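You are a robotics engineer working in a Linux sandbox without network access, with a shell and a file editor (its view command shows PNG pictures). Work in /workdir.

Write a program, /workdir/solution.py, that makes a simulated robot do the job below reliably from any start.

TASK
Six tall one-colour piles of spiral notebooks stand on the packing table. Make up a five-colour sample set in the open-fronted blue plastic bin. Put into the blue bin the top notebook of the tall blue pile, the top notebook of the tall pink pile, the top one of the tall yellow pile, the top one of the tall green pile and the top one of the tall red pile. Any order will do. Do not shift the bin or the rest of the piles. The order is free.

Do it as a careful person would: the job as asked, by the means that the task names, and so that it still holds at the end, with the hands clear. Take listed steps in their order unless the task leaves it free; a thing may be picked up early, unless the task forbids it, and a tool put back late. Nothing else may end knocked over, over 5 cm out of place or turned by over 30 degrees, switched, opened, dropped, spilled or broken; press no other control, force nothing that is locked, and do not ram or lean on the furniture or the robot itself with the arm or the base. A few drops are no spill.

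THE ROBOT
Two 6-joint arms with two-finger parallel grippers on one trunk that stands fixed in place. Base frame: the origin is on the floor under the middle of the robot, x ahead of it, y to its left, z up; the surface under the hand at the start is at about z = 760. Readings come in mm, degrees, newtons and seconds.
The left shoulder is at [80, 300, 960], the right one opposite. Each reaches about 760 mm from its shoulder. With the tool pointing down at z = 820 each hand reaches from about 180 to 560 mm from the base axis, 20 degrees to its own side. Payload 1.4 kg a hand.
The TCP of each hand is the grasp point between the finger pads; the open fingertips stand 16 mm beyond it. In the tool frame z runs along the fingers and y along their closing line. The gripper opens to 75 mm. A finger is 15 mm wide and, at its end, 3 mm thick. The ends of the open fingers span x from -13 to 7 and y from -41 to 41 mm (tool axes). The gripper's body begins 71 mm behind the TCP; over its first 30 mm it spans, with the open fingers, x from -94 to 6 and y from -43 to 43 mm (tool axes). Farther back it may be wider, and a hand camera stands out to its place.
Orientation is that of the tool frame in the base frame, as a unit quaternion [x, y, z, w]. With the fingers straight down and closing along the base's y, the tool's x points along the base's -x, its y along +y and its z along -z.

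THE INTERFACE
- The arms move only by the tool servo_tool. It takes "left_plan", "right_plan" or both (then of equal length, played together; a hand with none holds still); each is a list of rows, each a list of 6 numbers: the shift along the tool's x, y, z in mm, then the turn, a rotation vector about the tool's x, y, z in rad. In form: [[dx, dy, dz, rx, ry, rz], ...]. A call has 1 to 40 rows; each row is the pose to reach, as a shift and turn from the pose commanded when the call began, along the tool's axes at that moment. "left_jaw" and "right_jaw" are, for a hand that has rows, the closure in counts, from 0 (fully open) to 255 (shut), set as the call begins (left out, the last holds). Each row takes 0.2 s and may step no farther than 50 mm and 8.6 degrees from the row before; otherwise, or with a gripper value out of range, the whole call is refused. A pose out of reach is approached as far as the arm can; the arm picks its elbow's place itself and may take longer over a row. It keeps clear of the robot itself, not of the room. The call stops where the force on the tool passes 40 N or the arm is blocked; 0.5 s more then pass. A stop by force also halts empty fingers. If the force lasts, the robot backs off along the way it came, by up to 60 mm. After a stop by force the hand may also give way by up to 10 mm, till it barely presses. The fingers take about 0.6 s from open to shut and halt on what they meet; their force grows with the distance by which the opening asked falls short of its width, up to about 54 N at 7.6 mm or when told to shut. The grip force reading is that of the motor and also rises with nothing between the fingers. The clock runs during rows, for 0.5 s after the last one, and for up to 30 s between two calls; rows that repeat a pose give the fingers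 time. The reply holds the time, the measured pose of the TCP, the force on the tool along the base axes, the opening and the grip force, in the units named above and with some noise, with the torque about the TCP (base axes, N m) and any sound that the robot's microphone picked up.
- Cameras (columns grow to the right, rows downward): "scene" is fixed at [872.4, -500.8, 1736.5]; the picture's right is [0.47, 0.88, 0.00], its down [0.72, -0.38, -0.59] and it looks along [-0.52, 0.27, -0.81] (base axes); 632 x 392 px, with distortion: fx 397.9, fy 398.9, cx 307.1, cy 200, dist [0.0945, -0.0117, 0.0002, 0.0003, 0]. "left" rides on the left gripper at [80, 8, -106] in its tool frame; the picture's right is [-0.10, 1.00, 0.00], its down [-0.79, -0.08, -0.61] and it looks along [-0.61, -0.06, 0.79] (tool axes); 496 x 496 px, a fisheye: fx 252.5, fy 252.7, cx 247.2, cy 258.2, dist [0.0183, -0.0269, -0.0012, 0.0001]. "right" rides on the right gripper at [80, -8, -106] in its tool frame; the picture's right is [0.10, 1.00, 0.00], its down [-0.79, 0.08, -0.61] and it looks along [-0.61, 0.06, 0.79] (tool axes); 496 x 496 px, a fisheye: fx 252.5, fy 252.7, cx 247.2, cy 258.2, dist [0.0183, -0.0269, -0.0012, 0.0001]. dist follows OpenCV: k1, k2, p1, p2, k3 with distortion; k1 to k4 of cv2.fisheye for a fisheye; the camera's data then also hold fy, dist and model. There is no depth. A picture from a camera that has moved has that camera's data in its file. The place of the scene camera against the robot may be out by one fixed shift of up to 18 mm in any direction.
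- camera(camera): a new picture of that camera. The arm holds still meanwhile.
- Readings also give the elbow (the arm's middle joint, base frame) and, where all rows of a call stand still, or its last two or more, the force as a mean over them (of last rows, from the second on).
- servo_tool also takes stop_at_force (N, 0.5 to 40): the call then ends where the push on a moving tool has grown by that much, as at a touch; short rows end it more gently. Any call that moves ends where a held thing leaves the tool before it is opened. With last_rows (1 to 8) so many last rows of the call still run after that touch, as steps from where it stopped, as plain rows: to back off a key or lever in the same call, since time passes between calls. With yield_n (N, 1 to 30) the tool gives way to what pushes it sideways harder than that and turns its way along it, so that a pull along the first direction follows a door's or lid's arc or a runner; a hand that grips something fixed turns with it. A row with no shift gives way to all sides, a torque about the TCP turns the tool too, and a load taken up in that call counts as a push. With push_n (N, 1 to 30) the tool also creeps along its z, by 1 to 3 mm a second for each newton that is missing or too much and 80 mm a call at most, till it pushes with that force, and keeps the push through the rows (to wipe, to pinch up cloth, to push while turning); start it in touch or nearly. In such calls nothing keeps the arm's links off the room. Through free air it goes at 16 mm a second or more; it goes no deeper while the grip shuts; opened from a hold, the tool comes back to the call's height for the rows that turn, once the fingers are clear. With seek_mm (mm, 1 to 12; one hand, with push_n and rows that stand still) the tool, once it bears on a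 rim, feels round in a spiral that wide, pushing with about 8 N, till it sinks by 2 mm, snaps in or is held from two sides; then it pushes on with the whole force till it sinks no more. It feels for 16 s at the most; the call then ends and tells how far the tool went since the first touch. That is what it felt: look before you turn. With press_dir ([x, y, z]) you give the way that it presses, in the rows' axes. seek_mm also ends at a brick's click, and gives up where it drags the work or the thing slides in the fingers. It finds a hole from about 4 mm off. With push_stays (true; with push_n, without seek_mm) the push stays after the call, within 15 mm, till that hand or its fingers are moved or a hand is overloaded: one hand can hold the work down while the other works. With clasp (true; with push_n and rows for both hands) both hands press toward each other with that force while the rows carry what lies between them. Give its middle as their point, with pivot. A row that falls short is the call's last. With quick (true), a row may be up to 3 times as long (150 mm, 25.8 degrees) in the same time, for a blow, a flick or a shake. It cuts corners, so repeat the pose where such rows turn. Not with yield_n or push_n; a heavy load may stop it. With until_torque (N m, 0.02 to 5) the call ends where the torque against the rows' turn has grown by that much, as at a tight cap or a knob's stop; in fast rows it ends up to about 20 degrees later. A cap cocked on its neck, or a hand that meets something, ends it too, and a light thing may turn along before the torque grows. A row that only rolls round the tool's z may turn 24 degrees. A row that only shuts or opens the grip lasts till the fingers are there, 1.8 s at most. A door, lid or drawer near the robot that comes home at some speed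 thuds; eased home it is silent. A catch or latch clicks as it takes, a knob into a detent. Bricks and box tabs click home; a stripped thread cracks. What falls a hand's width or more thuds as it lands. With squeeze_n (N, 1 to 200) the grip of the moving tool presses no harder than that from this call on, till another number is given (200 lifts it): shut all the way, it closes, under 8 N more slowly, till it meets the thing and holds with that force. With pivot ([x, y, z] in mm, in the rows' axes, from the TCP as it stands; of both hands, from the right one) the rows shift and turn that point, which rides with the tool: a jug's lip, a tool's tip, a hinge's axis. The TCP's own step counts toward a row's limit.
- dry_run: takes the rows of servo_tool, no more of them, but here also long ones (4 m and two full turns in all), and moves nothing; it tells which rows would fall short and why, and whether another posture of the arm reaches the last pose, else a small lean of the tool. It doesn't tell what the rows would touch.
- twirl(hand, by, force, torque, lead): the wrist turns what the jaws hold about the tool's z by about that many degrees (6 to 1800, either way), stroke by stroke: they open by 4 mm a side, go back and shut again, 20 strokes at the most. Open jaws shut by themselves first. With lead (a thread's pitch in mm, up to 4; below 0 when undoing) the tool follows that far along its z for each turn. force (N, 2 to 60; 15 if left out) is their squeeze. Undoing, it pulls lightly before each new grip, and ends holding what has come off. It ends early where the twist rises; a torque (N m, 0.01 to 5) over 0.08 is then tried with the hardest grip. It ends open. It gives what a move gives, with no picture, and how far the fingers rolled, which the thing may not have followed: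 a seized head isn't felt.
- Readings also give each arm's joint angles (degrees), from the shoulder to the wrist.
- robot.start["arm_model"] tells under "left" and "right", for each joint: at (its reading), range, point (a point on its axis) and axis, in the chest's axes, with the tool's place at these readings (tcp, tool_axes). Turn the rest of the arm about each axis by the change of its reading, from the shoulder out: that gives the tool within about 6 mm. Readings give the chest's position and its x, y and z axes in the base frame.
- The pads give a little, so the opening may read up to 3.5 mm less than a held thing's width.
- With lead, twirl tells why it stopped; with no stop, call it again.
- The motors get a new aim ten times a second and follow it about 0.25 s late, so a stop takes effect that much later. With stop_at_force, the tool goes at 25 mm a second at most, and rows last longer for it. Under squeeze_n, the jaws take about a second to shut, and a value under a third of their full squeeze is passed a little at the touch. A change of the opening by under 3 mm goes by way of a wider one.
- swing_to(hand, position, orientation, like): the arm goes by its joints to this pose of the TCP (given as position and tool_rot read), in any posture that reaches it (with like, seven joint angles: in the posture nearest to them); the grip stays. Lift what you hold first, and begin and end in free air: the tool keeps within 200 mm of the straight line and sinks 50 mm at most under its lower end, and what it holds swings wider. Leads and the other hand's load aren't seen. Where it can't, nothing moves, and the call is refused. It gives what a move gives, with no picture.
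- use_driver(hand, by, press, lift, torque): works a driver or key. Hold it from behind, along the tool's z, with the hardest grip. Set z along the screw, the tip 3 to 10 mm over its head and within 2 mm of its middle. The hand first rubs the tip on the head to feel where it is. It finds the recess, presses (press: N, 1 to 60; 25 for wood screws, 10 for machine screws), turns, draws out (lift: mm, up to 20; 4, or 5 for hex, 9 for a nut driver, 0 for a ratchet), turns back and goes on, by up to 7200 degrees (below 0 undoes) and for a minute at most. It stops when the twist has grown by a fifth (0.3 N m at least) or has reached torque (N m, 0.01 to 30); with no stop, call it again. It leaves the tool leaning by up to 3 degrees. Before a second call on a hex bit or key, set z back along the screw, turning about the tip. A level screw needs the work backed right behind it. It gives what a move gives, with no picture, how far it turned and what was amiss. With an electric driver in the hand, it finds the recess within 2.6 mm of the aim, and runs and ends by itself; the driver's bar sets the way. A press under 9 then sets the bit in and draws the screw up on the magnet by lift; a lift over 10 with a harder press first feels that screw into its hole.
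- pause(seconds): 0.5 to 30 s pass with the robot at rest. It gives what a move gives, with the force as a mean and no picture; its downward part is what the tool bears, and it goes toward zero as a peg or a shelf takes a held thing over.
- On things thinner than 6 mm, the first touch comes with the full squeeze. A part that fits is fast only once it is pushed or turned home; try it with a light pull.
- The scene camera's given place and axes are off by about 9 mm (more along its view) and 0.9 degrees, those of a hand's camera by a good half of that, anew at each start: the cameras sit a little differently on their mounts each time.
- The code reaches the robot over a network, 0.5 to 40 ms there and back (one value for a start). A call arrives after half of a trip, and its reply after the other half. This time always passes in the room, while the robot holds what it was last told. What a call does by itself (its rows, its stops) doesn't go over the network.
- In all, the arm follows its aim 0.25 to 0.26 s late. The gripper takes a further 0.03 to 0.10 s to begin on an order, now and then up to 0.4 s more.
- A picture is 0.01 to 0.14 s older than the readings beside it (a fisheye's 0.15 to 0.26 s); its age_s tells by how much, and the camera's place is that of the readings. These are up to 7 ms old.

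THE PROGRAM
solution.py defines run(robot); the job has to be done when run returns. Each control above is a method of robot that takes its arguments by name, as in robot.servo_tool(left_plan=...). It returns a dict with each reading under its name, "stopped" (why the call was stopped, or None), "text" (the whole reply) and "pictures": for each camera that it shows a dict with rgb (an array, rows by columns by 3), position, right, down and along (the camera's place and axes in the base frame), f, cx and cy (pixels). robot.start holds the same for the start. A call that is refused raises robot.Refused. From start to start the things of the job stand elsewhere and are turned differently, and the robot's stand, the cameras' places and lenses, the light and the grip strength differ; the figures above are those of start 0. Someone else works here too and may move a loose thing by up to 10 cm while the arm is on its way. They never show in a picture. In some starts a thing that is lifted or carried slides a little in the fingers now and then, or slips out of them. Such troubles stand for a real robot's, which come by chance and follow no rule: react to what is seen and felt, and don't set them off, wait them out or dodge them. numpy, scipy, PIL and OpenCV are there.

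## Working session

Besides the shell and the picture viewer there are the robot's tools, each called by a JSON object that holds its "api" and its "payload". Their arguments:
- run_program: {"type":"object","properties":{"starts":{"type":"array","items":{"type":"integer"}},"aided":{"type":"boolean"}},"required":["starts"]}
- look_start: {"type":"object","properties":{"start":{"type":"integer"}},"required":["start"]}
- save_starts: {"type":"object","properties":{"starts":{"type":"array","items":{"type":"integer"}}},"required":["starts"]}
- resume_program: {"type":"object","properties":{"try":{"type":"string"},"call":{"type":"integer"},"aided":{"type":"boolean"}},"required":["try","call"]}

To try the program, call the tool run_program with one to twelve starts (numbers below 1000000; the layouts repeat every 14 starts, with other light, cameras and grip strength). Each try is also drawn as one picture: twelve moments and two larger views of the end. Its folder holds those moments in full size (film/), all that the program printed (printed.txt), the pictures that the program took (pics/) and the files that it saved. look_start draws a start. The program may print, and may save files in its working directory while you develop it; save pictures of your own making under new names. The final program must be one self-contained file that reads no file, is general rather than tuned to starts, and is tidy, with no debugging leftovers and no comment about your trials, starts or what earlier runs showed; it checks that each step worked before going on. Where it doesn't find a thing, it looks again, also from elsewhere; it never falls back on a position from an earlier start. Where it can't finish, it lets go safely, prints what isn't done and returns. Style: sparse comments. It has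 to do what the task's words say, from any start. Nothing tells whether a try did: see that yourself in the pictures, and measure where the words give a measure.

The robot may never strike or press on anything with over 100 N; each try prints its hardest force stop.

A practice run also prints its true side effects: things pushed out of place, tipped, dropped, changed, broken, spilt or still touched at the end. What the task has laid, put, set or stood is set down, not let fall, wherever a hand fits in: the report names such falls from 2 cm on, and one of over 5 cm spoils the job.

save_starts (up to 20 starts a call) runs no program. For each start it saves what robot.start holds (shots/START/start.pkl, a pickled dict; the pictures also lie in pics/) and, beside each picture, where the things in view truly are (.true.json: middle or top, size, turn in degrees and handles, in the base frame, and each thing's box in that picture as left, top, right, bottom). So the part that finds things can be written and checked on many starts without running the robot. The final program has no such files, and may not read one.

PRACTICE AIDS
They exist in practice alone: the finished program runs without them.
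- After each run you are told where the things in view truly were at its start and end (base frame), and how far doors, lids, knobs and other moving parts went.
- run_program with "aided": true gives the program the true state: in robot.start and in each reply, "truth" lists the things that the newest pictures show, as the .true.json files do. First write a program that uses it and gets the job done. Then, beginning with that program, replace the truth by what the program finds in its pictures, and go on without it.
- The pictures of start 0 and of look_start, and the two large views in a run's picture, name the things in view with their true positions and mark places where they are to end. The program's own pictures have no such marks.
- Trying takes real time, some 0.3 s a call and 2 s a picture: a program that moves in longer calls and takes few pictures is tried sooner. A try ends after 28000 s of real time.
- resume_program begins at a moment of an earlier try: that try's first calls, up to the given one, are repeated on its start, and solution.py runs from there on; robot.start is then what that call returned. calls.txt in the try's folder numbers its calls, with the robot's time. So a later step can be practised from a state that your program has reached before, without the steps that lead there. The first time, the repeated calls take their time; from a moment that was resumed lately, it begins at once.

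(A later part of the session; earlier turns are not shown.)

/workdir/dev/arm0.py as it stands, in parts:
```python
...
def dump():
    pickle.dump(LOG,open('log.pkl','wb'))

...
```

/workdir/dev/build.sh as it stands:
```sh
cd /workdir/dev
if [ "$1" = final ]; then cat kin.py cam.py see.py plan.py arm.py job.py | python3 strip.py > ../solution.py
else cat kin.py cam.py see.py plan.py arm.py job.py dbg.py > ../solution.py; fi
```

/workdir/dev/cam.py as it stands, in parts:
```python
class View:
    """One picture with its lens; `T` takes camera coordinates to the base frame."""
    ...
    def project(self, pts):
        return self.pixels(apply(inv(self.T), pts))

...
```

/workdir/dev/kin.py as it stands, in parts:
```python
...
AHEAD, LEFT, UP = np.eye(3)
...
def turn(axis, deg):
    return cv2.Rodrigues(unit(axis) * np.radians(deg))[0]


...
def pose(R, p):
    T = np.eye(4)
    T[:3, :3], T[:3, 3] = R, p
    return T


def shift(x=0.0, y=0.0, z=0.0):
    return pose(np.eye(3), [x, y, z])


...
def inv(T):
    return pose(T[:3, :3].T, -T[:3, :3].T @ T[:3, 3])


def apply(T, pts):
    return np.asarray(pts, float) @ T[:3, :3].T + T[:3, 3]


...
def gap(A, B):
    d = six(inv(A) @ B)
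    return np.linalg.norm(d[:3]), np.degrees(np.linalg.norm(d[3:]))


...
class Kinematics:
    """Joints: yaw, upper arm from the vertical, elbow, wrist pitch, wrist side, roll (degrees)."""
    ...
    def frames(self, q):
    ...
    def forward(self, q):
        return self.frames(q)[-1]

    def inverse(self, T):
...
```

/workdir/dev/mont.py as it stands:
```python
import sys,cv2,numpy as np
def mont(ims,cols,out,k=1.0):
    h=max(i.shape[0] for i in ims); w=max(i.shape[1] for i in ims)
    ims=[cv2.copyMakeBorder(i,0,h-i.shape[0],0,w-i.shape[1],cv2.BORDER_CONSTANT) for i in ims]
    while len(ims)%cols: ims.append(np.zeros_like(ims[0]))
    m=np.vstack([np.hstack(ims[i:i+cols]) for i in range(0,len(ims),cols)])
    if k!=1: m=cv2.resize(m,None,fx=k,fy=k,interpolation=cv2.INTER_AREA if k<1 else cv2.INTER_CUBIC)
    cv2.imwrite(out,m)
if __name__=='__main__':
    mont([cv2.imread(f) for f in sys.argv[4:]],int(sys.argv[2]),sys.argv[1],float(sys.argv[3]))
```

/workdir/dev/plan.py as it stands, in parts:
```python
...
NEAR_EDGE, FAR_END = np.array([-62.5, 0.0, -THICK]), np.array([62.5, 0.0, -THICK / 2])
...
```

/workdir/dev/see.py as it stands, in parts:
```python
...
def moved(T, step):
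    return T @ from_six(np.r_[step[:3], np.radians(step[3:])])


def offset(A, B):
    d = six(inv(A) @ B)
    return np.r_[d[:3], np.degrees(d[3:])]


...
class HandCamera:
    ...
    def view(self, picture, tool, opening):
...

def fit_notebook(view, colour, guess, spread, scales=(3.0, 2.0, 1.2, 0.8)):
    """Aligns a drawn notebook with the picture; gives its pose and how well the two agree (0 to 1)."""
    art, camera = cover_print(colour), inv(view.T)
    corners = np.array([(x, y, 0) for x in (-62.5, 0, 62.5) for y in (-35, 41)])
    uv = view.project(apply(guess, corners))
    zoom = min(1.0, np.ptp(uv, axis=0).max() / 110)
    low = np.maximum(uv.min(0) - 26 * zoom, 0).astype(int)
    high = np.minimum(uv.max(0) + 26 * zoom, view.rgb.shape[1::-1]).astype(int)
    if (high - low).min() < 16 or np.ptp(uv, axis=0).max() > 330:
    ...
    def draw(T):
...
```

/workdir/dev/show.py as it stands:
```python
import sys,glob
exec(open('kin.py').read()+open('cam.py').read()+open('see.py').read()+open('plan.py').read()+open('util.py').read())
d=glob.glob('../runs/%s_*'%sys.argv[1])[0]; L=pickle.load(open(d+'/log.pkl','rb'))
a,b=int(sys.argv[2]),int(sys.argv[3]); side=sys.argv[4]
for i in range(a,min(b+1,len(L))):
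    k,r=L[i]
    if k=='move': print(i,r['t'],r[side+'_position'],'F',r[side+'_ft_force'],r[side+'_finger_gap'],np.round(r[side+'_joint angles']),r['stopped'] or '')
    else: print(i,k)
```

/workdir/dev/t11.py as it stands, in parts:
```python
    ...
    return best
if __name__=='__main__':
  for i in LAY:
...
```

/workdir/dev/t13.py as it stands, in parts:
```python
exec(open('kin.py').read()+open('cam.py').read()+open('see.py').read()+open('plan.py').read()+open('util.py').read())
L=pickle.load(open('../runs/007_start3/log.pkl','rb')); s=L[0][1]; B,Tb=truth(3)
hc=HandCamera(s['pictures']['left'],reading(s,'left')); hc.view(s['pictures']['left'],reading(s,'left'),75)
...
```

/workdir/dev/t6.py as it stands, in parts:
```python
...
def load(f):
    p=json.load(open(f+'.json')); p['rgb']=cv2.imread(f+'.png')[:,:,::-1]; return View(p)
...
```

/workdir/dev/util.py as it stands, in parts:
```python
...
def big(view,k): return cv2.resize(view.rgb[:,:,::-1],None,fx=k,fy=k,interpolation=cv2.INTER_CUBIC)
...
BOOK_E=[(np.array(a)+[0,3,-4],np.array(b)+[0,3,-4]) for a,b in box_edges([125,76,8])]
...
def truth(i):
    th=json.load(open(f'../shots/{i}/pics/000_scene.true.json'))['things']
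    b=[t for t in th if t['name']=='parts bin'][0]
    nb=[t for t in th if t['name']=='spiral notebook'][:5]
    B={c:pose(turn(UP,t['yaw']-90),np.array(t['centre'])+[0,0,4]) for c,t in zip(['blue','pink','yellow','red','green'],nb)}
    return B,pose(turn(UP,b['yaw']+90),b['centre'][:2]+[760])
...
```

```bash
cd /workdir/runs; ls; for d in $(ls -d 008* 009* 010*); do echo "=== $d"; cat $d/notes.txt | grep -v -E '^(before|edge|other)' | cut -c1-150; done
```

```text
002_start3
003_start3
004_start3
005_start3
006_start3
007_start3
008_start0
008_start1
008_start7
=== 008_start0
  true bin ([425.0, 8.0, 822.0], -159.0)
above blue right (1, 25, 0) 0.83 [-19.2 -20.1  24.2   0.   -3.4   2.7]
under 0.82 [-3.   1.9 -1.   0.2  0.1 -0.2] [ 1.1  2.   1.5  0.  -0.1 -0.3]
gap 7.80
  true away [393.0, -486.0, 972.0] 38 [929.0, 1016.0] [ -6.6 -31.5  86.4]
(-1, -8, 66, 1) 1
bin 0.78 0.91 [-16.5  -4.3  -5.    1.2  -0.3   4.1]
bin again 0.78 0.91 [-16.5  -4.4  -5.    1.3  -0.2   4.3]
(-1, -8, 66, 1) 5.40
bin 0.83 0.91 [-8.6  1.2 10.3  3.9  2.3 -1.8]
  true down [412.0, 56.0, 821.0] 62 [763.0, 880.0] [-16.9 -13.   72.9]
opened [-0.6  3.8  0.5 -0.3 -0.3 -0.4]
laid [ 0.7  3.2  0.2 -0.1  0.1 -0.1]
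  true bin ([425.0, 9.0, 822.0], -160.0)
bin 0.76 0.93 [ 8.6  7.2 -8.1 -0.8 -1.2 -0.7]
bin again 0.76 0.93 [ 8.5  7.1 -8.3 -1.  -1.1 -0.7]
lying 0.61 [24.9 -7.  -1.1 -0.5  6.5 -4.7] [-11.9  -5.6  14. ] 1
above pink right (-1, 25, 10) 0.73 [-20.1 -16.8  21.9  -1.1  -6.3   2.3]
under 0.78 [ 1.1  0.3 -1.6 -0.2 -0.2 -0.5] [ 1.3  0.3  1.  -0.1  0.2  0.3]
gap 7.80
  true away [464.0, -418.0, 988.0] 26 [954.0, 1022.0] [-9.5 15.8 87. ]
(-1, 0, 58, -1) 0
bin 0.75 0.92 [-1.4 -2.1 -7.3  2.8 -2.5 -1.9]
bin again 0.77 0.92 [-1.5 -2.1 -7.1  3.1 -2.7 -2.1]
(-1, 0, 58, -1) 5.35
bin 0.65 0.90 [-6.6  4.  11.3  1.5  4.   0.7]
bin again 0.66 0.89 [-7.2  4.4 10.1  0.7  5.5  0.4]
  true down [409.0, 36.0, 827.0] 127 [773.0, 881.0] [ 4.5 -7.9 67.5]
opened [ 0.4 -1.3  1.1 -0.4  0.1  0.4]
bin 0.80 0.76 [11.   7.9  0.6  0.5 -3.2 -0.6]
bin again 0.79 0.76 [11.1  7.9  0.7  0.5 -3.2 -0.7]
lying 0.56 [  16.2    5.     7.3 -174.8  -12.2    2.3] [ -1.4 -12.   16. ] 0
above yellow right (-1, 25, 10) 0.77 [-24.4 -13.7  12.5   1.5  -5.7   2.7]
under 0.78 [ 4.4 -0.5 -2.1 -0.2 -0.1 -1. ] [-0.7  1.   0.9 -0.1 -0.2  0.3]
gap 7.90
  true away [403.0, 18.0, 778.0] 179 [770.0, 785.0] [-174.2  342.1 -141.6]
  true away [540.0, -338.0, 981.0] 25 [947.0, 1014.0] [-5.4 15.4 85.4]
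(-1, 0, 66, -1) 2
bin 0.65 0.73 [ 1.8  4.  -6.3  0.2  0.4  3.3]
bin again 0.66 0.74 [ 3.   3.6 -4.8  1.4 -0.9  2.1]
(-1, 0, 66, -1) 5.01
bin 0.84 0.74 [-8.5  1.9 12.9  3.9  0.5 -2.3]
  true down [403.0, 18.0, 778.0] 179 [770.0, 785.0] [ 29.6 -45.9 120.2]
  true down [406.0, 30.0, 845.0] 116 [785.0, 904.0] [  6.7 -10.1  67. ]
opened [-1.4 -0.5 -1.1 -0.  -0.4 -0.1]
laid [-0.8  4.3 -4.5  0.3 -0.8  0.1]
bin 0.73 0.74 [ 7.7  6.8 -4.8 -1.1  0.5  0.3]
bin again 0.73 0.74 [ 7.7  6.8 -5.  -1.2  0.5  0.2]
lying 0.61 [  14.     4.1   -4.7 -172.    -4.9   -3.6] [  9.1 -12.   26. ] 2
above green right (-1, 25, 10) 0.78 [-22.4  -7.2  30.1  -2.5  -4.4   3.4]
under 0.68 [-1.1 -0.1 -0.1 -0.2 -0.1 -0.1] [-0.1 -0.3  1.7 -0.2 -0.2 -0.1]
gap 7.80
  true away [403.0, 18.0, 778.0] 179 [770.0, 785.0] [ -70.5  341.  -144.7]
  true away [408.0, 8.0, 788.0] 179 [781.0, 796.0] [ -65.8  327.9 -139.1]
  true away [627.0, -240.0, 993.0] 26 [958.0, 1028.0] [-6.8 16.3 86.4]
(-1, -8, 58, -1) 0
bin 0.79 0.68 [ 3.9  3.2 -0.6  3.4 -1.8 -2.7]
bin again 0.79 0.68 [ 3.9  3.2 -0.4  3.7 -1.8 -2.7]
(-1, -8, 58, -1) 5.22
bin 0.69 0.75 [-9.6 -1.6  5.8  1.1  1.3  0.8]
bin again 0.65 0.74 [-10.   -1.7   5.4   0.8   1.7   0.7]
  true down [403.0, 19.0, 778.0] 179 [770.0, 785.0] [ 43.4 -46.6 122.4]
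  true down [409.0, 11.0, 788.0] 178 [781.0, 796.0] [ 36.4 -49.  110.3]
  true down [416.0, 21.0, 850.0] 125 [790.0, 910.0] [14.3 -8.7 67. ]
opened [-1.5  1.9  0.6 -0.2 -0.3 -0.1]
bin 0.76 0.73 [ 5.2  6.2 -1.1 -0.  -0.  -0.1]
bin again 0.75 0.73 [ 5.2  6.3 -1.1 -0.1 -0.  -0.1]
lying 0.60 [  24.6   -1.     1.1 -173.5    1.1   -1.5] [19.6 -5.6 36. ] 0
above red right (-1, 20, 20) 0.79 [-27.4 -10.3  41.7   1.1  -2.9   3.3]
above red right (-1, 25, 30) 0.70 [ 4.5 -2.1  6.1  0.4 -3.5 -0.5]
wall 458.34 [343.94730281829834, 83.03058528900146] 31.02
=== 008_start1
  true bin ([321.0, -118.0, 822.0], 180.0)
above blue right (1, 25, 0) 0.81 [ 11.2  17.6 -14.    1.6   1.3   1.3]
under 0.82 [-2.7  1.   1.8  0.2 -0.1 -0.1] [ 0.1  2.   1.7 -0.2 -0.1 -0.1]
gap 7.80
  true away [680.0, -180.0, 1003.0] 25 [971.0, 1035.0] [-22.7   3.9  54.3]
(-1, 0, 74, 1) 7
bin 0.92 0.90 [-12.6  -7.5  -0.2  -3.3   3.    0.6]
(-1, 0, 74, 1) 2.68
bin 0.94 0.89 [ 3.7  5.4  2.1 -0.5 -3.1 -0.7]
  true down [308.0, -54.0, 827.0] 75 [765.0, 890.0] [-25.9   3.6  66.8]
opened [-1.1 -1.6  4.   0.5  0.2  0.4]
laid [-0.9  3.2 -4.5  0.  -0.8 -0.5]
  true bin ([321.0, -118.0, 822.0], 179.0)
bin 0.91 0.88 [-0.4 -6.1  1.4  0.8  1.1 -0.1]
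lying 0.69 [ 26.1  -2.9 -10.4   3.8   1.2  -3.6] [-17.5 -12.   14. ] 7
above pink right (1, 25, 0) 0.84 [  9.9  13.6 -11.4   1.1   1.8   0.6]
under 0.84 [-1.9  1.4  1.9  0.4 -0.2  0.1] [ 1.   1.1  1.7  0.  -0.  -0. ]
gap 7.80
  true away [686.0, -73.0, 1006.0] 24 [974.0, 1038.0] [-20.3   3.5  54.2]
(-1, 0, 82, 1) 9
bin 0.92 0.87 [ 1.2  1.  -1.4 -3.3  3.2 -0.1]
(-1, 0, 82, 1) 2.41
bin 0.95 0.88 [ 3.9  3.4  3.2 -0.1 -0.7 -0.6]
  true down [306.0, -59.0, 845.0] 80 [782.0, 908.0] [-24.3   5.1  66. ]
opened [-0.6 -2.6  2.8  0.3  0.4 -0.2]
laid [-1.2  3.  -3.1 -0.2 -0.8  0.2]
bin 0.91 0.71 [-5.4 -4.1 -0.7  0.3  0.3  0.3]
lying 0.66 [30.   9.2 -5.1  3.9 -2.2 -4.9] [ -7. -12.  24.] 9
above yellow left (-1, 25, 0) 0.86 [ 1.7  4.   5.6 -0.4 -2.3  0.7]
under 0.80 [-1.2 -0.6 -0.4  0.1 -0.   0.1] [-0.2 -0.4  0.6  0.2 -0.   0.2]
gap 7.80
  true away [671.0, 34.0, 986.0] 24 [954.0, 1018.0] [-10.2  14.8  78.8]
(1, 0, 58, 1) 4
bin 0.94 0.67 [ 9.4 21.5 13.2  3.2 -0.4  1.1]
(1, 0, 58, 1) 2.87
bin 0.89 0.66 [ 1.6 -2.7 -1.1 -1.1 -0.7 -1.1]
  true down [302.0, -130.0, 838.0] 60 [780.0, 896.0] [-6.9 15.6 69.1]
opened [ 1.   2.2  2.2 -0.2  0.2 -0.3]
laid [-0.8 -5.3 -2.6  0.1 -0.8  0. ]
bin 0.91 0.67 [-4.5  4.5  3.4  1.4  1.8  1.7]
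lying 0.84 [ 17.   -4.7 -14.3   1.   -4.6  -6.7] [-17.5 -12.   34. ] 4
above green left (-1, 25, 0) 0.82 [ 7.8 18.2 21.2 -3.3 -2.7  1.3]
under 0.71 [ 7.  -1.2  0.6  0.1  0.1  1. ] [-0.3  0.  -0.9 -0.2  0.4  0.2]
gap 7.80
  true away [687.0, 165.0, 1001.0] 24 [969.0, 1034.0] [-6.4 14.2 73.3]
(1, 0, 58, 1) 5
bin 0.86 0.61 [-1.7 -1.9 12.9  2.5 -0.2 -0.5]
(1, 0, 58, 1) 2.29
bin 0.91 0.62 [ 5.3  0.9 -2.8 -0.  -2.3 -0.1]
  true down [298.0, -120.0, 851.0] 57 [795.0, 908.0] [-0.8 13.7 66.2]
opened [-0.2  1.2  0.8  0.3  0.2 -0.2]
laid [-1.2 -3.8 -1.  -0.1 -0.3 -0.2]
bin 0.98 0.66 [-2.   3.7  0.6  0.4 -0.7  0.1]
lying 0.76 [ 34.6 -10.  -17.7  -2.6  -4.2   1.5] [-28. -12.  44.] 5
above red left (-1, 25, 0) 0.80 [-1.8 12.2 34.4 -1.7 -1.9  0.8]
under 0.83 [-0.6 -1.7 -0.4 -0.  -0.   0. ] [-0.1  1.4 -0.2  0.1  0.   0.1]
gap 7.80
  true away [675.0, 270.0, 1006.0] 26 [973.0, 1040.0] [-13.7  14.1  79.4]
(1, 0, 58, 1) 5
bin 0.98 0.55 [ 2.5  0.8 10.9  2.1 -1.7 -0.5]
(1, 0, 58, 1) 2.11
bin 0.93 0.61 [-0.6 -0.9  0.1  0.9  0.5  0.9]
  true down [308.0, -115.0, 859.0] 57 [802.0, 917.0] [-13.   12.3  72.4]
opened [ 0.3  1.   1.6 -0.   0.2  0.1]
laid [ 0.5 -4.1 -1.4  0.  -0.4 -0.4]
bin 0.99 0.62 [ 3.3  3.4 -1.2 -0.7 -3.1 -1.3]
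lying 0.82 [39.1 -2.2 -4.3 -2.2  1.7  7.1] [-38.5 -12.   54. ] 5
wall 485.94 [370.56537985801697, 86.13014769554138] 26.31
=== 008_start7
  true bin ([457.0, 362.0, 822.0], 100.0)
above blue left (1, 25, 0) 0.82 [ -9.2 -34.9  27.3  -0.9  -5.4   2.2]
under 0.83 [-2.2  0.1 -0.1  0.5  0.  -0.2] [ 1.1 -0.4  0.4  0.2  0.  -0.1]
gap 7.70
  true away [674.0, -22.0, 982.0] 25 [950.0, 1014.0] [-16.7 -16.2  91.1]
(-1, -8, 66, 1) 1
bin 0.91 0.91 [-13.5  -4.4  13.   -1.2   2.8  -1.1]
(-1, -24, 66, -1) 17.72
bin 0.99 0.94 [ 6.2  4.7 -2.3  0.2  0.6  0.7]
  true down [500.0, 354.0, 823.0] 114 [763.0, 883.0] [-18.4   7.   76.6]
opened [-0.4  0.1 -0.1  0.  -0.1  0.3]
bin 0.92 0.94 [-4.8 -8.2  3.4 -1.3 -0.1 -0.1]
lying 0.51 [  22.6    3.2   19.6 -168.4   10.2    7.9] [-0.7  0.   6. ] 0
above pink left (-1, 25, 0) 0.79 [  1.  -25.2  28.1  -2.2  -5.2   0.8]
under 0.76 [-0.8 -1.  -0.8  0.1  0.2  0.3] [-0.6 -1.   1.  -0.3  0.1  0.3]
gap 7.70
  true away [472.0, 354.0, 769.0] 179 [762.0, 777.0] [-309.1  291.2  -26. ]
  true away [677.0, 76.0, 996.0] 24 [964.0, 1028.0] [-16.1  22.9  87.9]
(-1, 0, 74, 1) 4
bin 0.92 0.87 [-0.4 -6.   9.7 -2.8  2.8  1.4]
(-1, 0, 74, 1) 4.42
bin 0.71 0.87 [ 3.   3.8 -0.7  1.2  2.8  0. ]
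bin again 0.85 0.87 [ 47.9 -38.5  -3.8   0.9   1.6 -90.7]
  true down [473.0, 354.0, 769.0] 179 [762.0, 777.0] [ -0.8  63.5 128.1]
  true down [505.0, 361.0, 837.0] 75 [774.0, 900.0] [-4.8 10.  75. ]
!! 107.70 left hand out of reach, approached as far as the arm can row 1 (row 1: the arm can't take that pose from this posture; short by 0.0 mm and 3
opened [ 1.   0.9  0.2 -0.4  0.1  0.1]
laid [ 1.2 -4.8 -0.3  0.1  0.4  0.1]
bin 0.63 0.56 [  3.8 -12.8   5.2  -3.5  -1.   -0.4]
bin again 0.78 0.72 [-36.  -50.8   2.6  -2.1  -0.8  91.1]
lying 0.77 [32.8 -8.9 -6.1 -6.9 -5.1  5.9] [ 9.8 12.  24. ] 4
above yellow left (-1, 25, 0) 0.84 [  0.8 -26.2  16.3   0.7  -4.8   0.6]
under 0.78 [-0.3  1.1 -1.4  0.2  0.2  0.4] [-1.1 -1.   1.8 -0.1 -0.3  0.1]
gap 7.70
  true away [474.0, 355.0, 769.0] 179 [762.0, 777.0] [-183.4  292.   -25.3]
  true away [670.0, 183.0, 981.0] 25 [948.0, 1014.0] [-11.8  24.6  84.2]
(-1, 0, 74, 1) 4
bin 0.93 0.70 [-0.2  0.2 11.  -2.6  3.3  0. ]
(-1, 0, 74, 1) 4.37
bin 0.70 0.71 [ 2.7  3.7 -1.3  0.8  2.3  0. ]
bin again 0.76 0.75 [ 43.  -38.6  -6.4   3.8   3.6  88.1]
  true down [474.0, 355.0, 769.0] 179 [762.0, 777.0] [ -1.8  55.8 141.4]
  true down [494.0, 358.0, 846.0] 75 [784.0, 909.0] [-4.4 10.6 75.9]
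opened [ 1.4  1.7  2.2 -0.4 -0.   0.1]
laid [ 0.8 -1.9  3.  -0.2  0.3  0.1]
bin 0.70 0.57 [-4.6  9.4  1.3  0.6 -0.3  0.8]
bin again 0.76 0.68 [ 34.8  47.2   1.5  -3.1  -2.3 -87.9]
lying 0.82 [37.7 -1.1 -3.2 -6.  -0.8  4.9] [20.3 12.  34. ] 4
above green left (1, 25, 0) 0.82 [ -3.7 -10.1  36.   -1.8  -4.4   1.1]
under 0.83 [-1.4  1.1 -1.3  0.1  0.2 -0.1] [-0.   0.2  0.3  0.2 -0.1 -0.1]
gap 7.70
  true away [474.0, 355.0, 769.0] 179 [762.0, 777.0] [  39.2 -295.9  -23.2]
  true away [669.0, 316.0, 995.0] 24 [962.0, 1029.0] [-19.2 -21.2  85.3]
(-1, 0, 66, 1) 1
bin 0.90 0.70 [ 0.1  4.8 15.8 -1.7  4.1 -0.6]
(-1, 0, 66, 1) 5.00
bin 0.85 0.72 [ 2.2  2.9 -3.2  0.3  2.2  0.3]
  true down [475.0, 355.0, 769.0] 179 [762.0, 777.0] [-54.1 -50.5 150.5]
  true down [469.0, 380.0, 852.0] 63 [793.0, 910.0] [-26.5  -9.1  79.2]
!! 212.70 left hand out of reach, approached as far as the arm can row 1 (row 1: the arm can't take that pose from this posture; short by 0.0 mm and 3
opened [-0.3  1.7 -1.5 -0.2  0.1  0. ]
laid [ 0.2  4.6 -2.2 -0.5 -0.   0.1]
bin 0.85 0.65 [-4.7  0.5  4.8 -1.  -0.5 -0.1]
lying 0.66 [ 58.6   1.1 -14.3  -0.4  -4.3 -11.4] [ 30.8 -12.   44. ] 1
above red left (-1, 25, 0) 0.81 [-4.6  2.7 41.9  0.5 -3.5  0.9]
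under 0.80 [ 6.  -2.  -1.1 -0.   0.  -0. ] [-0.7 -6.1 -2.6  0.  -0.1  0.1]
gap 0.00
wall 486.00 [366.03451919555664, 80.76747727394104] 36.62ls: cannot access '009*': No such file or directory
ls: cannot access '010*': No such file or directory
```

```bash
cd /workdir/runs; ls; tail -6 008_start0/notes.txt; echo; tail -7 008_start7/notes.txt; cd ../dev; sed -i "s/glob.glob('..\/runs\/%s_\*'%sys.argv\[1\])/glob.glob('..\/runs\/%s*'%sys.argv[1])/" show.py; python3 show.py 008_start7 168 182 left; python3 show.py 008_start0 154 163 right; python3 mont.py ../tmp/a.png 4 0.9 $(ls ../runs/008_start0/pics/*_right.png | tail -4) $(ls ../runs/008_start7/pics/*_left.png | tail -4)
```

```text
002_start3
003_start3
004_start3
005_start3
006_start3
007_start3
008_start0
008_start1
008_start7
lying 0.60 [  24.6   -1.     1.1 -173.5    1.1   -1.5] [19.6 -5.6 36. ] 0
above red right (-1, 20, 20) 0.79 [-27.4 -10.3  41.7   1.1  -2.9   3.3]
above red right (-1, 25, 30) 0.70 [ 4.5 -2.1  6.1  0.4 -3.5 -0.5]
before 0.60 [ 17.1  23.6 -10.6  -0.7  -0.4  -3.2] [ 1.8  3.1  2.3 -0.3  0.  -0.4]
edge 0.00 [0. 0. 0. 0. 0. 0.] [ 0.3 -1.   1.1  0.1  0.1  0.2]
wall 458.34 [343.94730281829834, 83.03058528900146] 31.02

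lying 0.66 [ 58.6   1.1 -14.3  -0.4  -4.3 -11.4] [ 30.8 -12.   44. ] 1
above red left (-1, 25, 0) 0.81 [-4.6  2.7 41.9  0.5 -3.5  0.9]
before 0.84 [-1.5 -4.2 -0.9  0.6 -0.2 -0.2] [-0.6  1.   0.8 -0.4 -0.  -0.1]
edge 0.83 [-0.4 -1.2 -1.  -0.2  0.  -0. ] [-0.6 -4.8 -2.6 -0.2 -0.1 -0.1]
under 0.80 [ 6.  -2.  -1.1 -0.   0.  -0. ] [-0.7 -6.1 -2.6  0.  -0.1  0.1]
gap 0.00
wall 486.00 [366.03451919555664, 80.76747727394104] 36.62
168 243.9 [665.1, 408.2, 973.3] F [-6.1, -1.1, -1.0] 74.7 [-18.  37.   0.  93. -18.  74.  82.] 
169 244.8 [666.2, 407.5, 973.7] F [-5.5, -1.5, -0.2] 74.7 [-18.  37.   0.  92. -17.  74.  83.] 
170 245.7 [666.9, 407.3, 973.5] F [-5.3, -0.1, -0.8] 74.7 [-18.  37.   0.  92. -17.  74.  83.] 
171 246.6 [667.0, 407.0, 973.6] F [-2.1, 0.5, -0.7] 74.7 [-18.  37.   0.  92. -17.  74.  83.] 
172 247.5 [667.0, 407.2, 973.6] F [-3.0, -0.9, 0.5] 74.7 [-18.  37.   0.  92. -17.  74.  83.] 
173 look
174 248.9 [671.1, 406.9, 972.5] F [-4.7, -1.9, -0.6] 74.7 [-18.  38.   0.  91. -17.  74.  83.] 
175 249.8 [672.1, 405.6, 972.7] F [-5.5, -1.4, -0.4] 74.7 [-18.  38.   0.  91. -16.  74.  83.] 
176 250.7 [672.2, 405.6, 972.7] F [-6.2, -1.3, 0.8] 74.7 [-18.  38.   0.  91. -16.  74.  83.] 
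177 251.7 [672.2, 405.5, 972.8] F [-4.1, 0.4, 0.8] 74.7 [-18.  38.   0.  91. -16.  74.  83.] 
178 252.6 [672.3, 405.5, 972.8] F [-3.4, -0.7, 0.8] 74.7 [-18.  38.   0.  91. -16.  74.  83.] 
179 254.3 [667.8, 404.0, 990.8] F [-0.8, 0.8, -2.7] 74.7 [-18.  36.   0.  89. -11.  74.  83.] 
180 255.4 [672.7, 405.3, 1002.5] F [0.2, 0.1, -1.7] 74.7 [-18.  35.   0.  87. -10.  75.  83.] 
181 257.1 [673.2, 405.0, 1003.8] F [0.4, 0.8, -1.6] 0.0 [-18.  35.   0.  87. -11.  75.  83.] 
154 look
155 238.9 [650.9, -148.5, 991.4] F [-0.6, -0.2, 1.5] 75.0 [ 27.  42.   0.  79.  -9. 129. -62.] 
156 239.9 [653.3, -153.2, 968.8] F [-0.4, 0.4, 1.9] 75.0 [ 27.  45.   0.  79. -10. 129. -63.] 
157 240.8 [653.4, -153.5, 969.2] F [0.3, 1.1, 0.3] 75.0 [ 27.  45.   0.  79. -10. 129. -63.] 
158 241.8 [653.8, -153.3, 970.5] F [-0.6, -0.4, -0.8] 75.0 [ 27.  45.   0.  79. -10. 129. -63.] 
159 look
160 244.2 [697.2, -156.4, 974.5] F [-8.2, -2.6, 0.4] 75.0 [ 25.  56.   0.  59.  -1. 130. -63.] 
161 245.3 [698.3, -159.5, 966.3] F [-3.6, -2.4, 0.0] 75.0 [ 25.  57.   0.  58.  -1. 131. -63.] 
162 look
```

View /workdir/tmp/a.png

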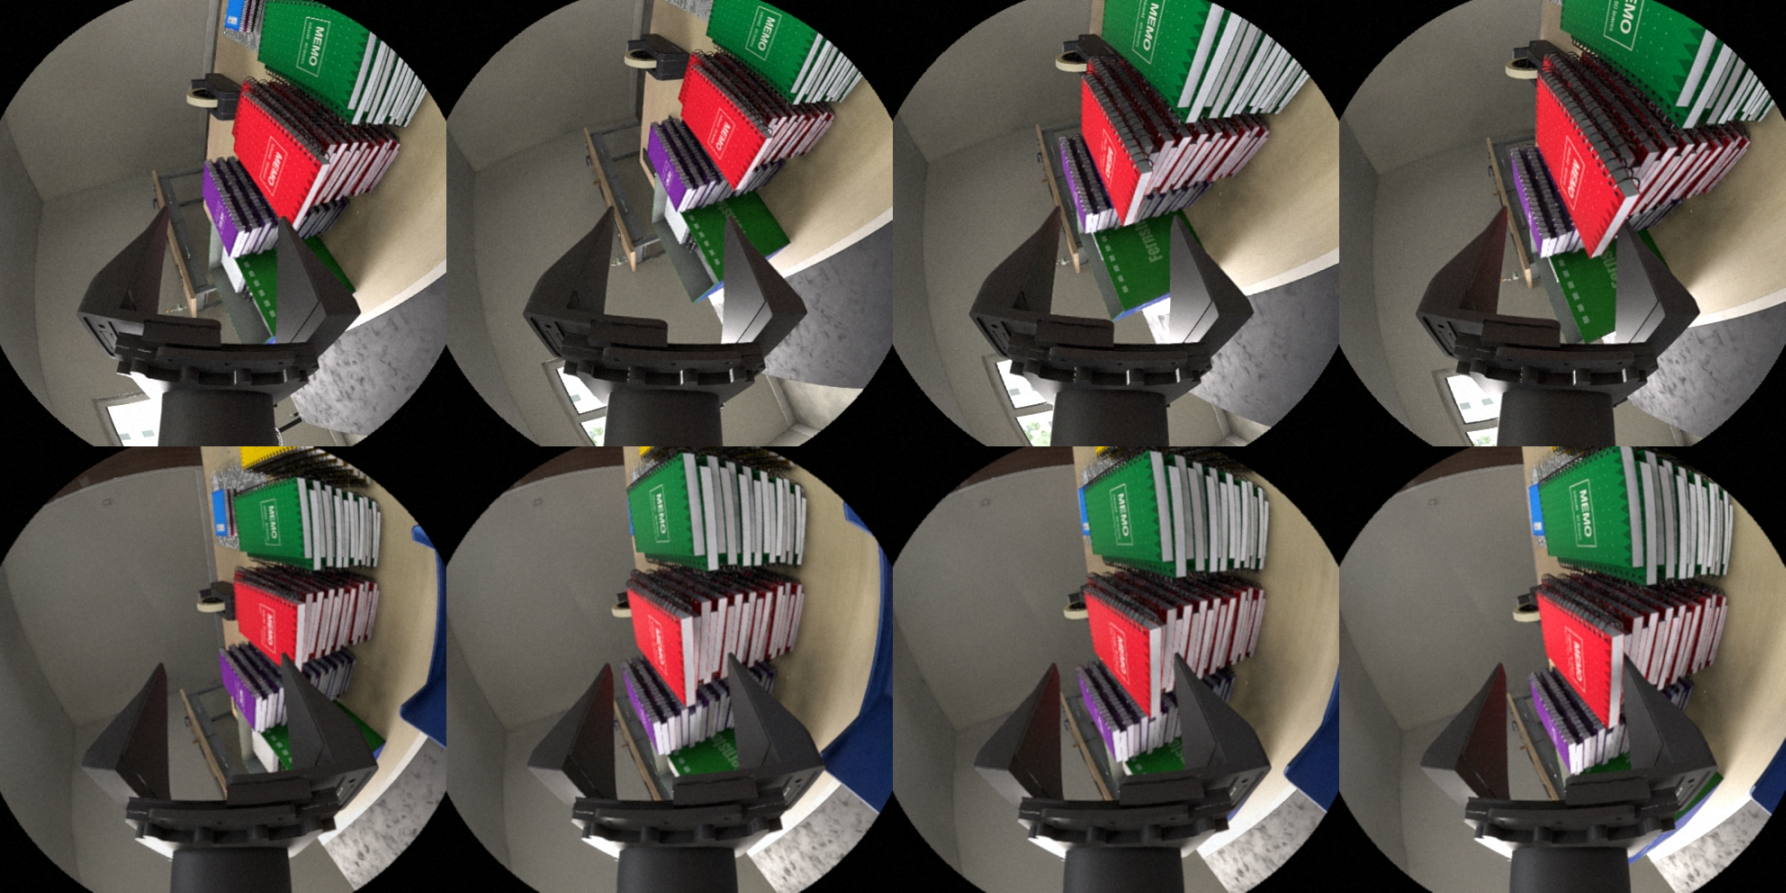

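```bash
cd /workdir/dev; cat > replay.py <<'E'
import pickle,glob,sys,os
def replay(run, hook=None, src=None):
    d=glob.glob('/workdir/runs/%s*'%run)[0]; L=pickle.load(open(d+'/log.pkl','rb'))
    code=open(src or d+'/solution.py').read(); G={}
    os.chdir('/workdir/tmp'); exec(code,G); G['note']=lambda *a:None
    class R:
        start=L[0][1]; Refused=RuntimeError; i=0
        def nxt(s,k):
            s.i+=1
            if s.i>=len(L) or L[s.i][0]!=k: raise EOFError(s.i)
            return L[s.i][1]
        def servo_tool(s,**k): return s.nxt('move')
        def camera(s,**k): return s.nxt('look')
    r=R()
    if hook: hook(G,r)
    try: G['_run'](G['Spy'](r))
    except Exception as e: print('end',repr(e))
    os.chdir('/workdir/dev'); return G,L
if __name__=='__main__':
  for run in sys.argv[1:]:
    obs=[]
    def hook(G,r):
        last={}
        look=G['Arm'].look
        def l2(s):
            v=look(s); v.tool=s.now.copy(); v.side=s.side; v.i=r.i; return v
        G['Arm'].look=l2
        for name in ('fit_notebook','fit_bin'):
            def wrap(f,name):
                def g(view,c,guess,*a):
                    T,sc=f(view,c,guess,*a)
                    if hasattr(view,'tool'): obs.append(dict(i=view.i,side=view.side,tool=view.tool,what=c if name=='fit_notebook' else 'bin',guess=guess,T=T,score=sc,mount=G['inv'](view.tool)@view.T,free=view.free>0.5))
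                    return T,sc
                return g
            G[name]=wrap(G[name],name)
    replay(run,hook); pickle.dump(obs,open('/workdir/tmp/obs_%s.pkl'%run,'wb')); print(run,len(obs))
E
(python3 replay.py 008_start0 008_start1 &  python3 replay.py 008_start7 007_start3; wait)
cat > t14.py <<'E'
exec(open('kin.py').read()+open('cam.py').read()+open('see.py').read()+open('plan.py').read()+open('util.py').read())
from scipy.optimize import least_squares
for run in ['008_start0','008_start1','008_start7','007_start3']:
    obs=pickle.load(open('../tmp/obs_%s.pkl'%run,'rb')); L=pickle.load(open('../runs/%s/log.pkl'%run,'rb')); B,Tb=truth(int(run.split('start')[1]))
    best={}
    for o in obs:
        if o['what']=='bin':
            t=[u for u in L[o['i']][1]['truth'] if u['name']=='parts bin']
            if not t: continue
            W=pose(turn(UP,t[0]['yaw']+90),t[0]['centre'][:2]+[760])
            if o['score']<0.64 or gap(W,o['T'])[1]>12 or gap(W,o['T'])[0]>50: continue
        else:
            W=B[o['what']]
            if o['score']<0.7 or gap(W,o['T'])[0]>70: continue
        k=(o['i'],o['what'])
        if k not in best or best[k]['score']<o['score']: best[k]=dict(o,W=W)
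    for side in ('left','right'):
        O=[o for o in best.values() if o['side']==side]
        if not O: continue
        kin=Kinematics(side)
        for o in O: o['q']=kin.inverse(o['tool']); o['rel']=inv(o['tool'])@o['T']
        def res(x,model,raw=False):
            out=[]
            for o in O:
                q=o['q']+x[:6]
                if model>=1:
                    sh,el,pi,wr,ac,T=kin.frames(o['q']); out_=turn(UP,q[0])[:,0]
                    q=q+np.array([0,x[6]*((wr-sh)@out_)/400,x[7]*((wr-el)@out_)/300,x[8]*((T[:3,3]-pi)@out_)/200,0,0])
                T=kin.forward(q)@(moved(np.eye(4),x[9:15]) if model>=2 else np.eye(4))@o['rel']
                up=shift(0,0,60) if o['what']=='bin' else np.eye(4)
                e=offset(o['W']@up,T@up); out.append(e if raw else e/([3,3,3,1.5,1.5,1] if o['what']=='bin' else [2,2,2,3,3,1]))
            return np.array(out) if raw else np.r_[np.ravel(out),x[:9]/4,x[9:12]/3,x[12:]/0.7]
        print(run,side,len(O),'raw rms',np.sqrt((res(np.zeros(15),0,True)**2).mean(0)))
        for m in (0,1,2):
            x=least_squares(res,np.zeros(15),args=(m,),loss='soft_l1').x; r=res(x,m,True)
            print('   model',m,x,'rms',np.sqrt((r**2).mean(0)),'max',abs(r).max(0))
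E
python3 t14.py
```

```text
end Setback('lost sight of the notebook')
008_start0 330
008_start1 60
end Setback('the pinch missed')
008_start7 154
007_start3 63
008_start0 right 29 raw rms [ 7.3 13.9 16.7  2.9  3.2  2.1]
   model 0 [-1.6  2.9 -3.6  5.3 -3.3 -0.2  0.   0.   0.   0.   0.   0.   0.   0.   0. ] rms [3.6 5.3 3.2 2.8 2.2 1. ] max [ 6.6 11.9  9.6  6.3  4.9  2.3]
   model 1 [-1.7  5.2 -4.3  4.8 -3.4 -0.3 -2.6  1.8 -2.5  0.   0.   0.   0.   0.   0. ] rms [3.4 4.6 3.3 2.3 2.2 1. ] max [ 6.3 11.2  9.9  5.3  4.9  2.4]
   model 2 [-1.7  4.6 -4.   3.6 -4.7  0.5 -1.8  1.8 -1.5  4.2 -1.  -1.2  2.8 -0.2  0.1] rms [2.8 2.2 2.6 1.7 2.6 0.6] max [9.3 4.6 8.  3.6 4.6 1.5]
008_start1 left 21 raw rms [ 8.5  5.8 12.5  2.4  2.5  1. ]
   model 0 [-0.3  1.4 -1.3  1.9 -0.3  0.4  0.   0.   0.   0.   0.   0.   0.   0.   0. ] rms [6.9 3.9 4.  1.9 1.2 0.9] max [18.  10.4  7.7  2.9  2.6  2.1]
   model 1 [-0.   1.9 -2.6  2.5  0.2  0.7 -0.2  1.7 -2.   0.   0.   0.   0.   0.   0. ] rms [7.2 4.4 2.4 1.7 1.6 0.8] max [19.9 10.4  5.3  3.1  2.8  1.7]
   model 2 [ 0.3  2.  -1.7  1.3  1.1  0.3 -0.3  1.  -2.1  0.6  3.8 -0.4 -1.4  0.2 -0.1] rms [6.9 4.  2.3 1.9 1.4 0.6] max [19.5  9.3  4.9  4.3  2.5  1.2]
008_start1 right 14 raw rms [8.4 7.1 8.3 2.3 2.1 0.8]
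   model 0 [ 1.1 -2.3  4.2 -4.3  1.6 -0.6  0.   0.   0.   0.   0.   0.   0.   0.   0. ] rms [3.3 2.4 5.4 0.5 1.4 0.6] max [ 6.5  4.5 10.1  1.   2.8  1.2]
   model 1 [ 1.2 -5.   4.2 -4.   1.7 -0.1  2.1 -0.4  1.2  0.   0.   0.   0.   0.   0. ] rms [1.7 2.  1.3 0.8 1.7 0.5] max [4.  4.8 2.8 1.3 3.4 1. ]
   model 2 [ 1.5 -3.9  4.1 -3.7  2.2 -0.   2.  -0.4  0.4 -2.5  5.7 -3.2  0.  -0.2 -0.1] rms [1.  1.8 1.2 0.5 1.2 0.5] max [1.7 3.6 2.1 0.9 2.4 0.8]
008_start7 left 32 raw rms [ 8.6  7.4 20.3  2.4  4.5  1.1]
   model 0 [ 1.3  2.7 -2.5  3.2  2.7  0.9  0.   0.   0.   0.   0.   0.   0.   0.   0. ] rms [2.3 4.3 3.4 1.7 1.3 0.6] max [7.5 9.4 7.8 4.2 2.8 1.2]
   model 1 [ 1.3  5.  -4.2  3.4  2.9  0.9 -2.   1.6 -0.3  0.   0.   0.   0.   0.   0. ] rms [2.  4.3 1.6 1.8 1.2 0.7] max [7.  9.6 4.1 4.3 2.1 1.2]
   model 2 [ 1.1  1.2 -2.7  2.5  2.5  0.8 -0.2  1.6  1.3  2.2  0.2  8.3 -0.2 -0.1  0. ] rms [1.8 2.7 1.4 1.7 1.4 0.6] max [4.8 4.5 3.5 4.3 3.3 1.2]
007_start3 left 32 raw rms [4.1 3.3 2.6 2.  1.3 1.6]
   model 0 [ 0.2 -0.6  1.3 -0.9  1.2  1.3  0.   0.   0.   0.   0.   0.   0.   0.   0. ] rms [3.4 2.8 1.9 1.7 1.2 0.6] max [10.5  8.7  3.8  4.   4.4  1.4]
   model 1 [ 0.2 -1.4  0.4 -0.9  1.2  1.3  0.6  1.2 -0.1  0.   0.   0.   0.   0.   0. ] rms [3.2 3.  1.4 1.7 1.3 0.6] max [9.9 9.1 3.3 4.1 4.7 1.3]
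   model 2 [ 0.1 -0.2  0.4 -1.1  1.2  1.  -0.1  0.8 -0.3  3.2  1.6 -2.2  0.2 -0.1 -0. ] rms [2.8 1.8 1.6 1.9 1.2 0.6] max [7.6 5.6 3.5 4.4 4.7 1.4]
```

```bash
cd /workdir/dev; cat > t15.py <<'E'
exec(open('kin.py').read()+open('cam.py').read()+open('see.py').read()+open('plan.py').read()+open('util.py').read())
def views(run):
    obs=pickle.load(open('../tmp/obs_%s.pkl'%run,'rb')); L=pickle.load(open('../runs/%s/log.pkl'%run,'rb')); best={}
    for o in obs:
        k=(o['i'],o['what'])
        if k not in best or best[k]['score']<o['score']: best[k]=o
    for o in best.values():
        v=View(L[o['i']][1]['pictures'][o['side']]); v.T=o['tool']@o['mount']; v.free=o['free'].astype(np.float32); o['view']=v
    return list(best.values())
def crop(v,T,Ts,k=2.5,w=90):
    im=big(v,k)
    for t,c in Ts: draw(im,v,t,BOOK_E,c,k)
    u=np.clip(v.project(apply(T,[-20,0,0])),w,496-w); a=(np.r_[u-w,u+w]*k).astype(int); return im[a[1]:a[3],a[0]:a[2]]
if __name__=='__main__':
    ims=[]
    for run,c in [('008_start0','red'),('008_start7','red'),('008_start1','green')]:
        O=[o for o in views(run) if o['what']==c and o['T'][2,3]>860][-4:]
        for o in O: ims.append(crop(o['view'],o['T'],[(o['T'],(255,255,0))])); print(run,o['i'],'%.2f'%o['score'],o['T'][:3,3],apply(o['T'],NEAR_EDGE))
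    mont(ims,4,'../tmp/a.png')
E
python3 t15.py
```

```text
008_start0 152 0.79 [ 723.7 -200.4  951.7] [ 681.2 -155.2  940.5]
008_start0 154 0.70 [ 725.3 -205.1  957.8] [ 683.3 -159.6  945.9]
008_start0 159 0.60 [ 754.6 -202.   948.4] [ 715.3 -154.3  936.1]
008_start0 162 0.00 [ 754.6 -202.   948.4] [ 715.3 -154.3  936.1]
008_start7 157 0.81 [717.9 429.7 951.9] [656.1 428.8 940. ]
008_start7 161 0.84 [716.5 425.4 950.8] [654.7 424.8 938.8]
008_start7 167 0.83 [716.2 424.2 949.8] [654.4 423.6 937.8]
008_start7 173 0.80 [722.3 422.3 949.1] [660.5 421.7 937.1]
008_start1 110 0.82 [720.3 170.2 931.2] [658.3 168.3 920.3]
008_start1 113 0.82 [730.2 174.7 928.2] [668.4 173.4 916.3]
008_start1 116 0.71 [724.9 172.7 927.5] [663.1 170.7 915.5]
008_start1 118 0.71 [731.9 171.7 928.6] [670.1 168.6 916.7]
```

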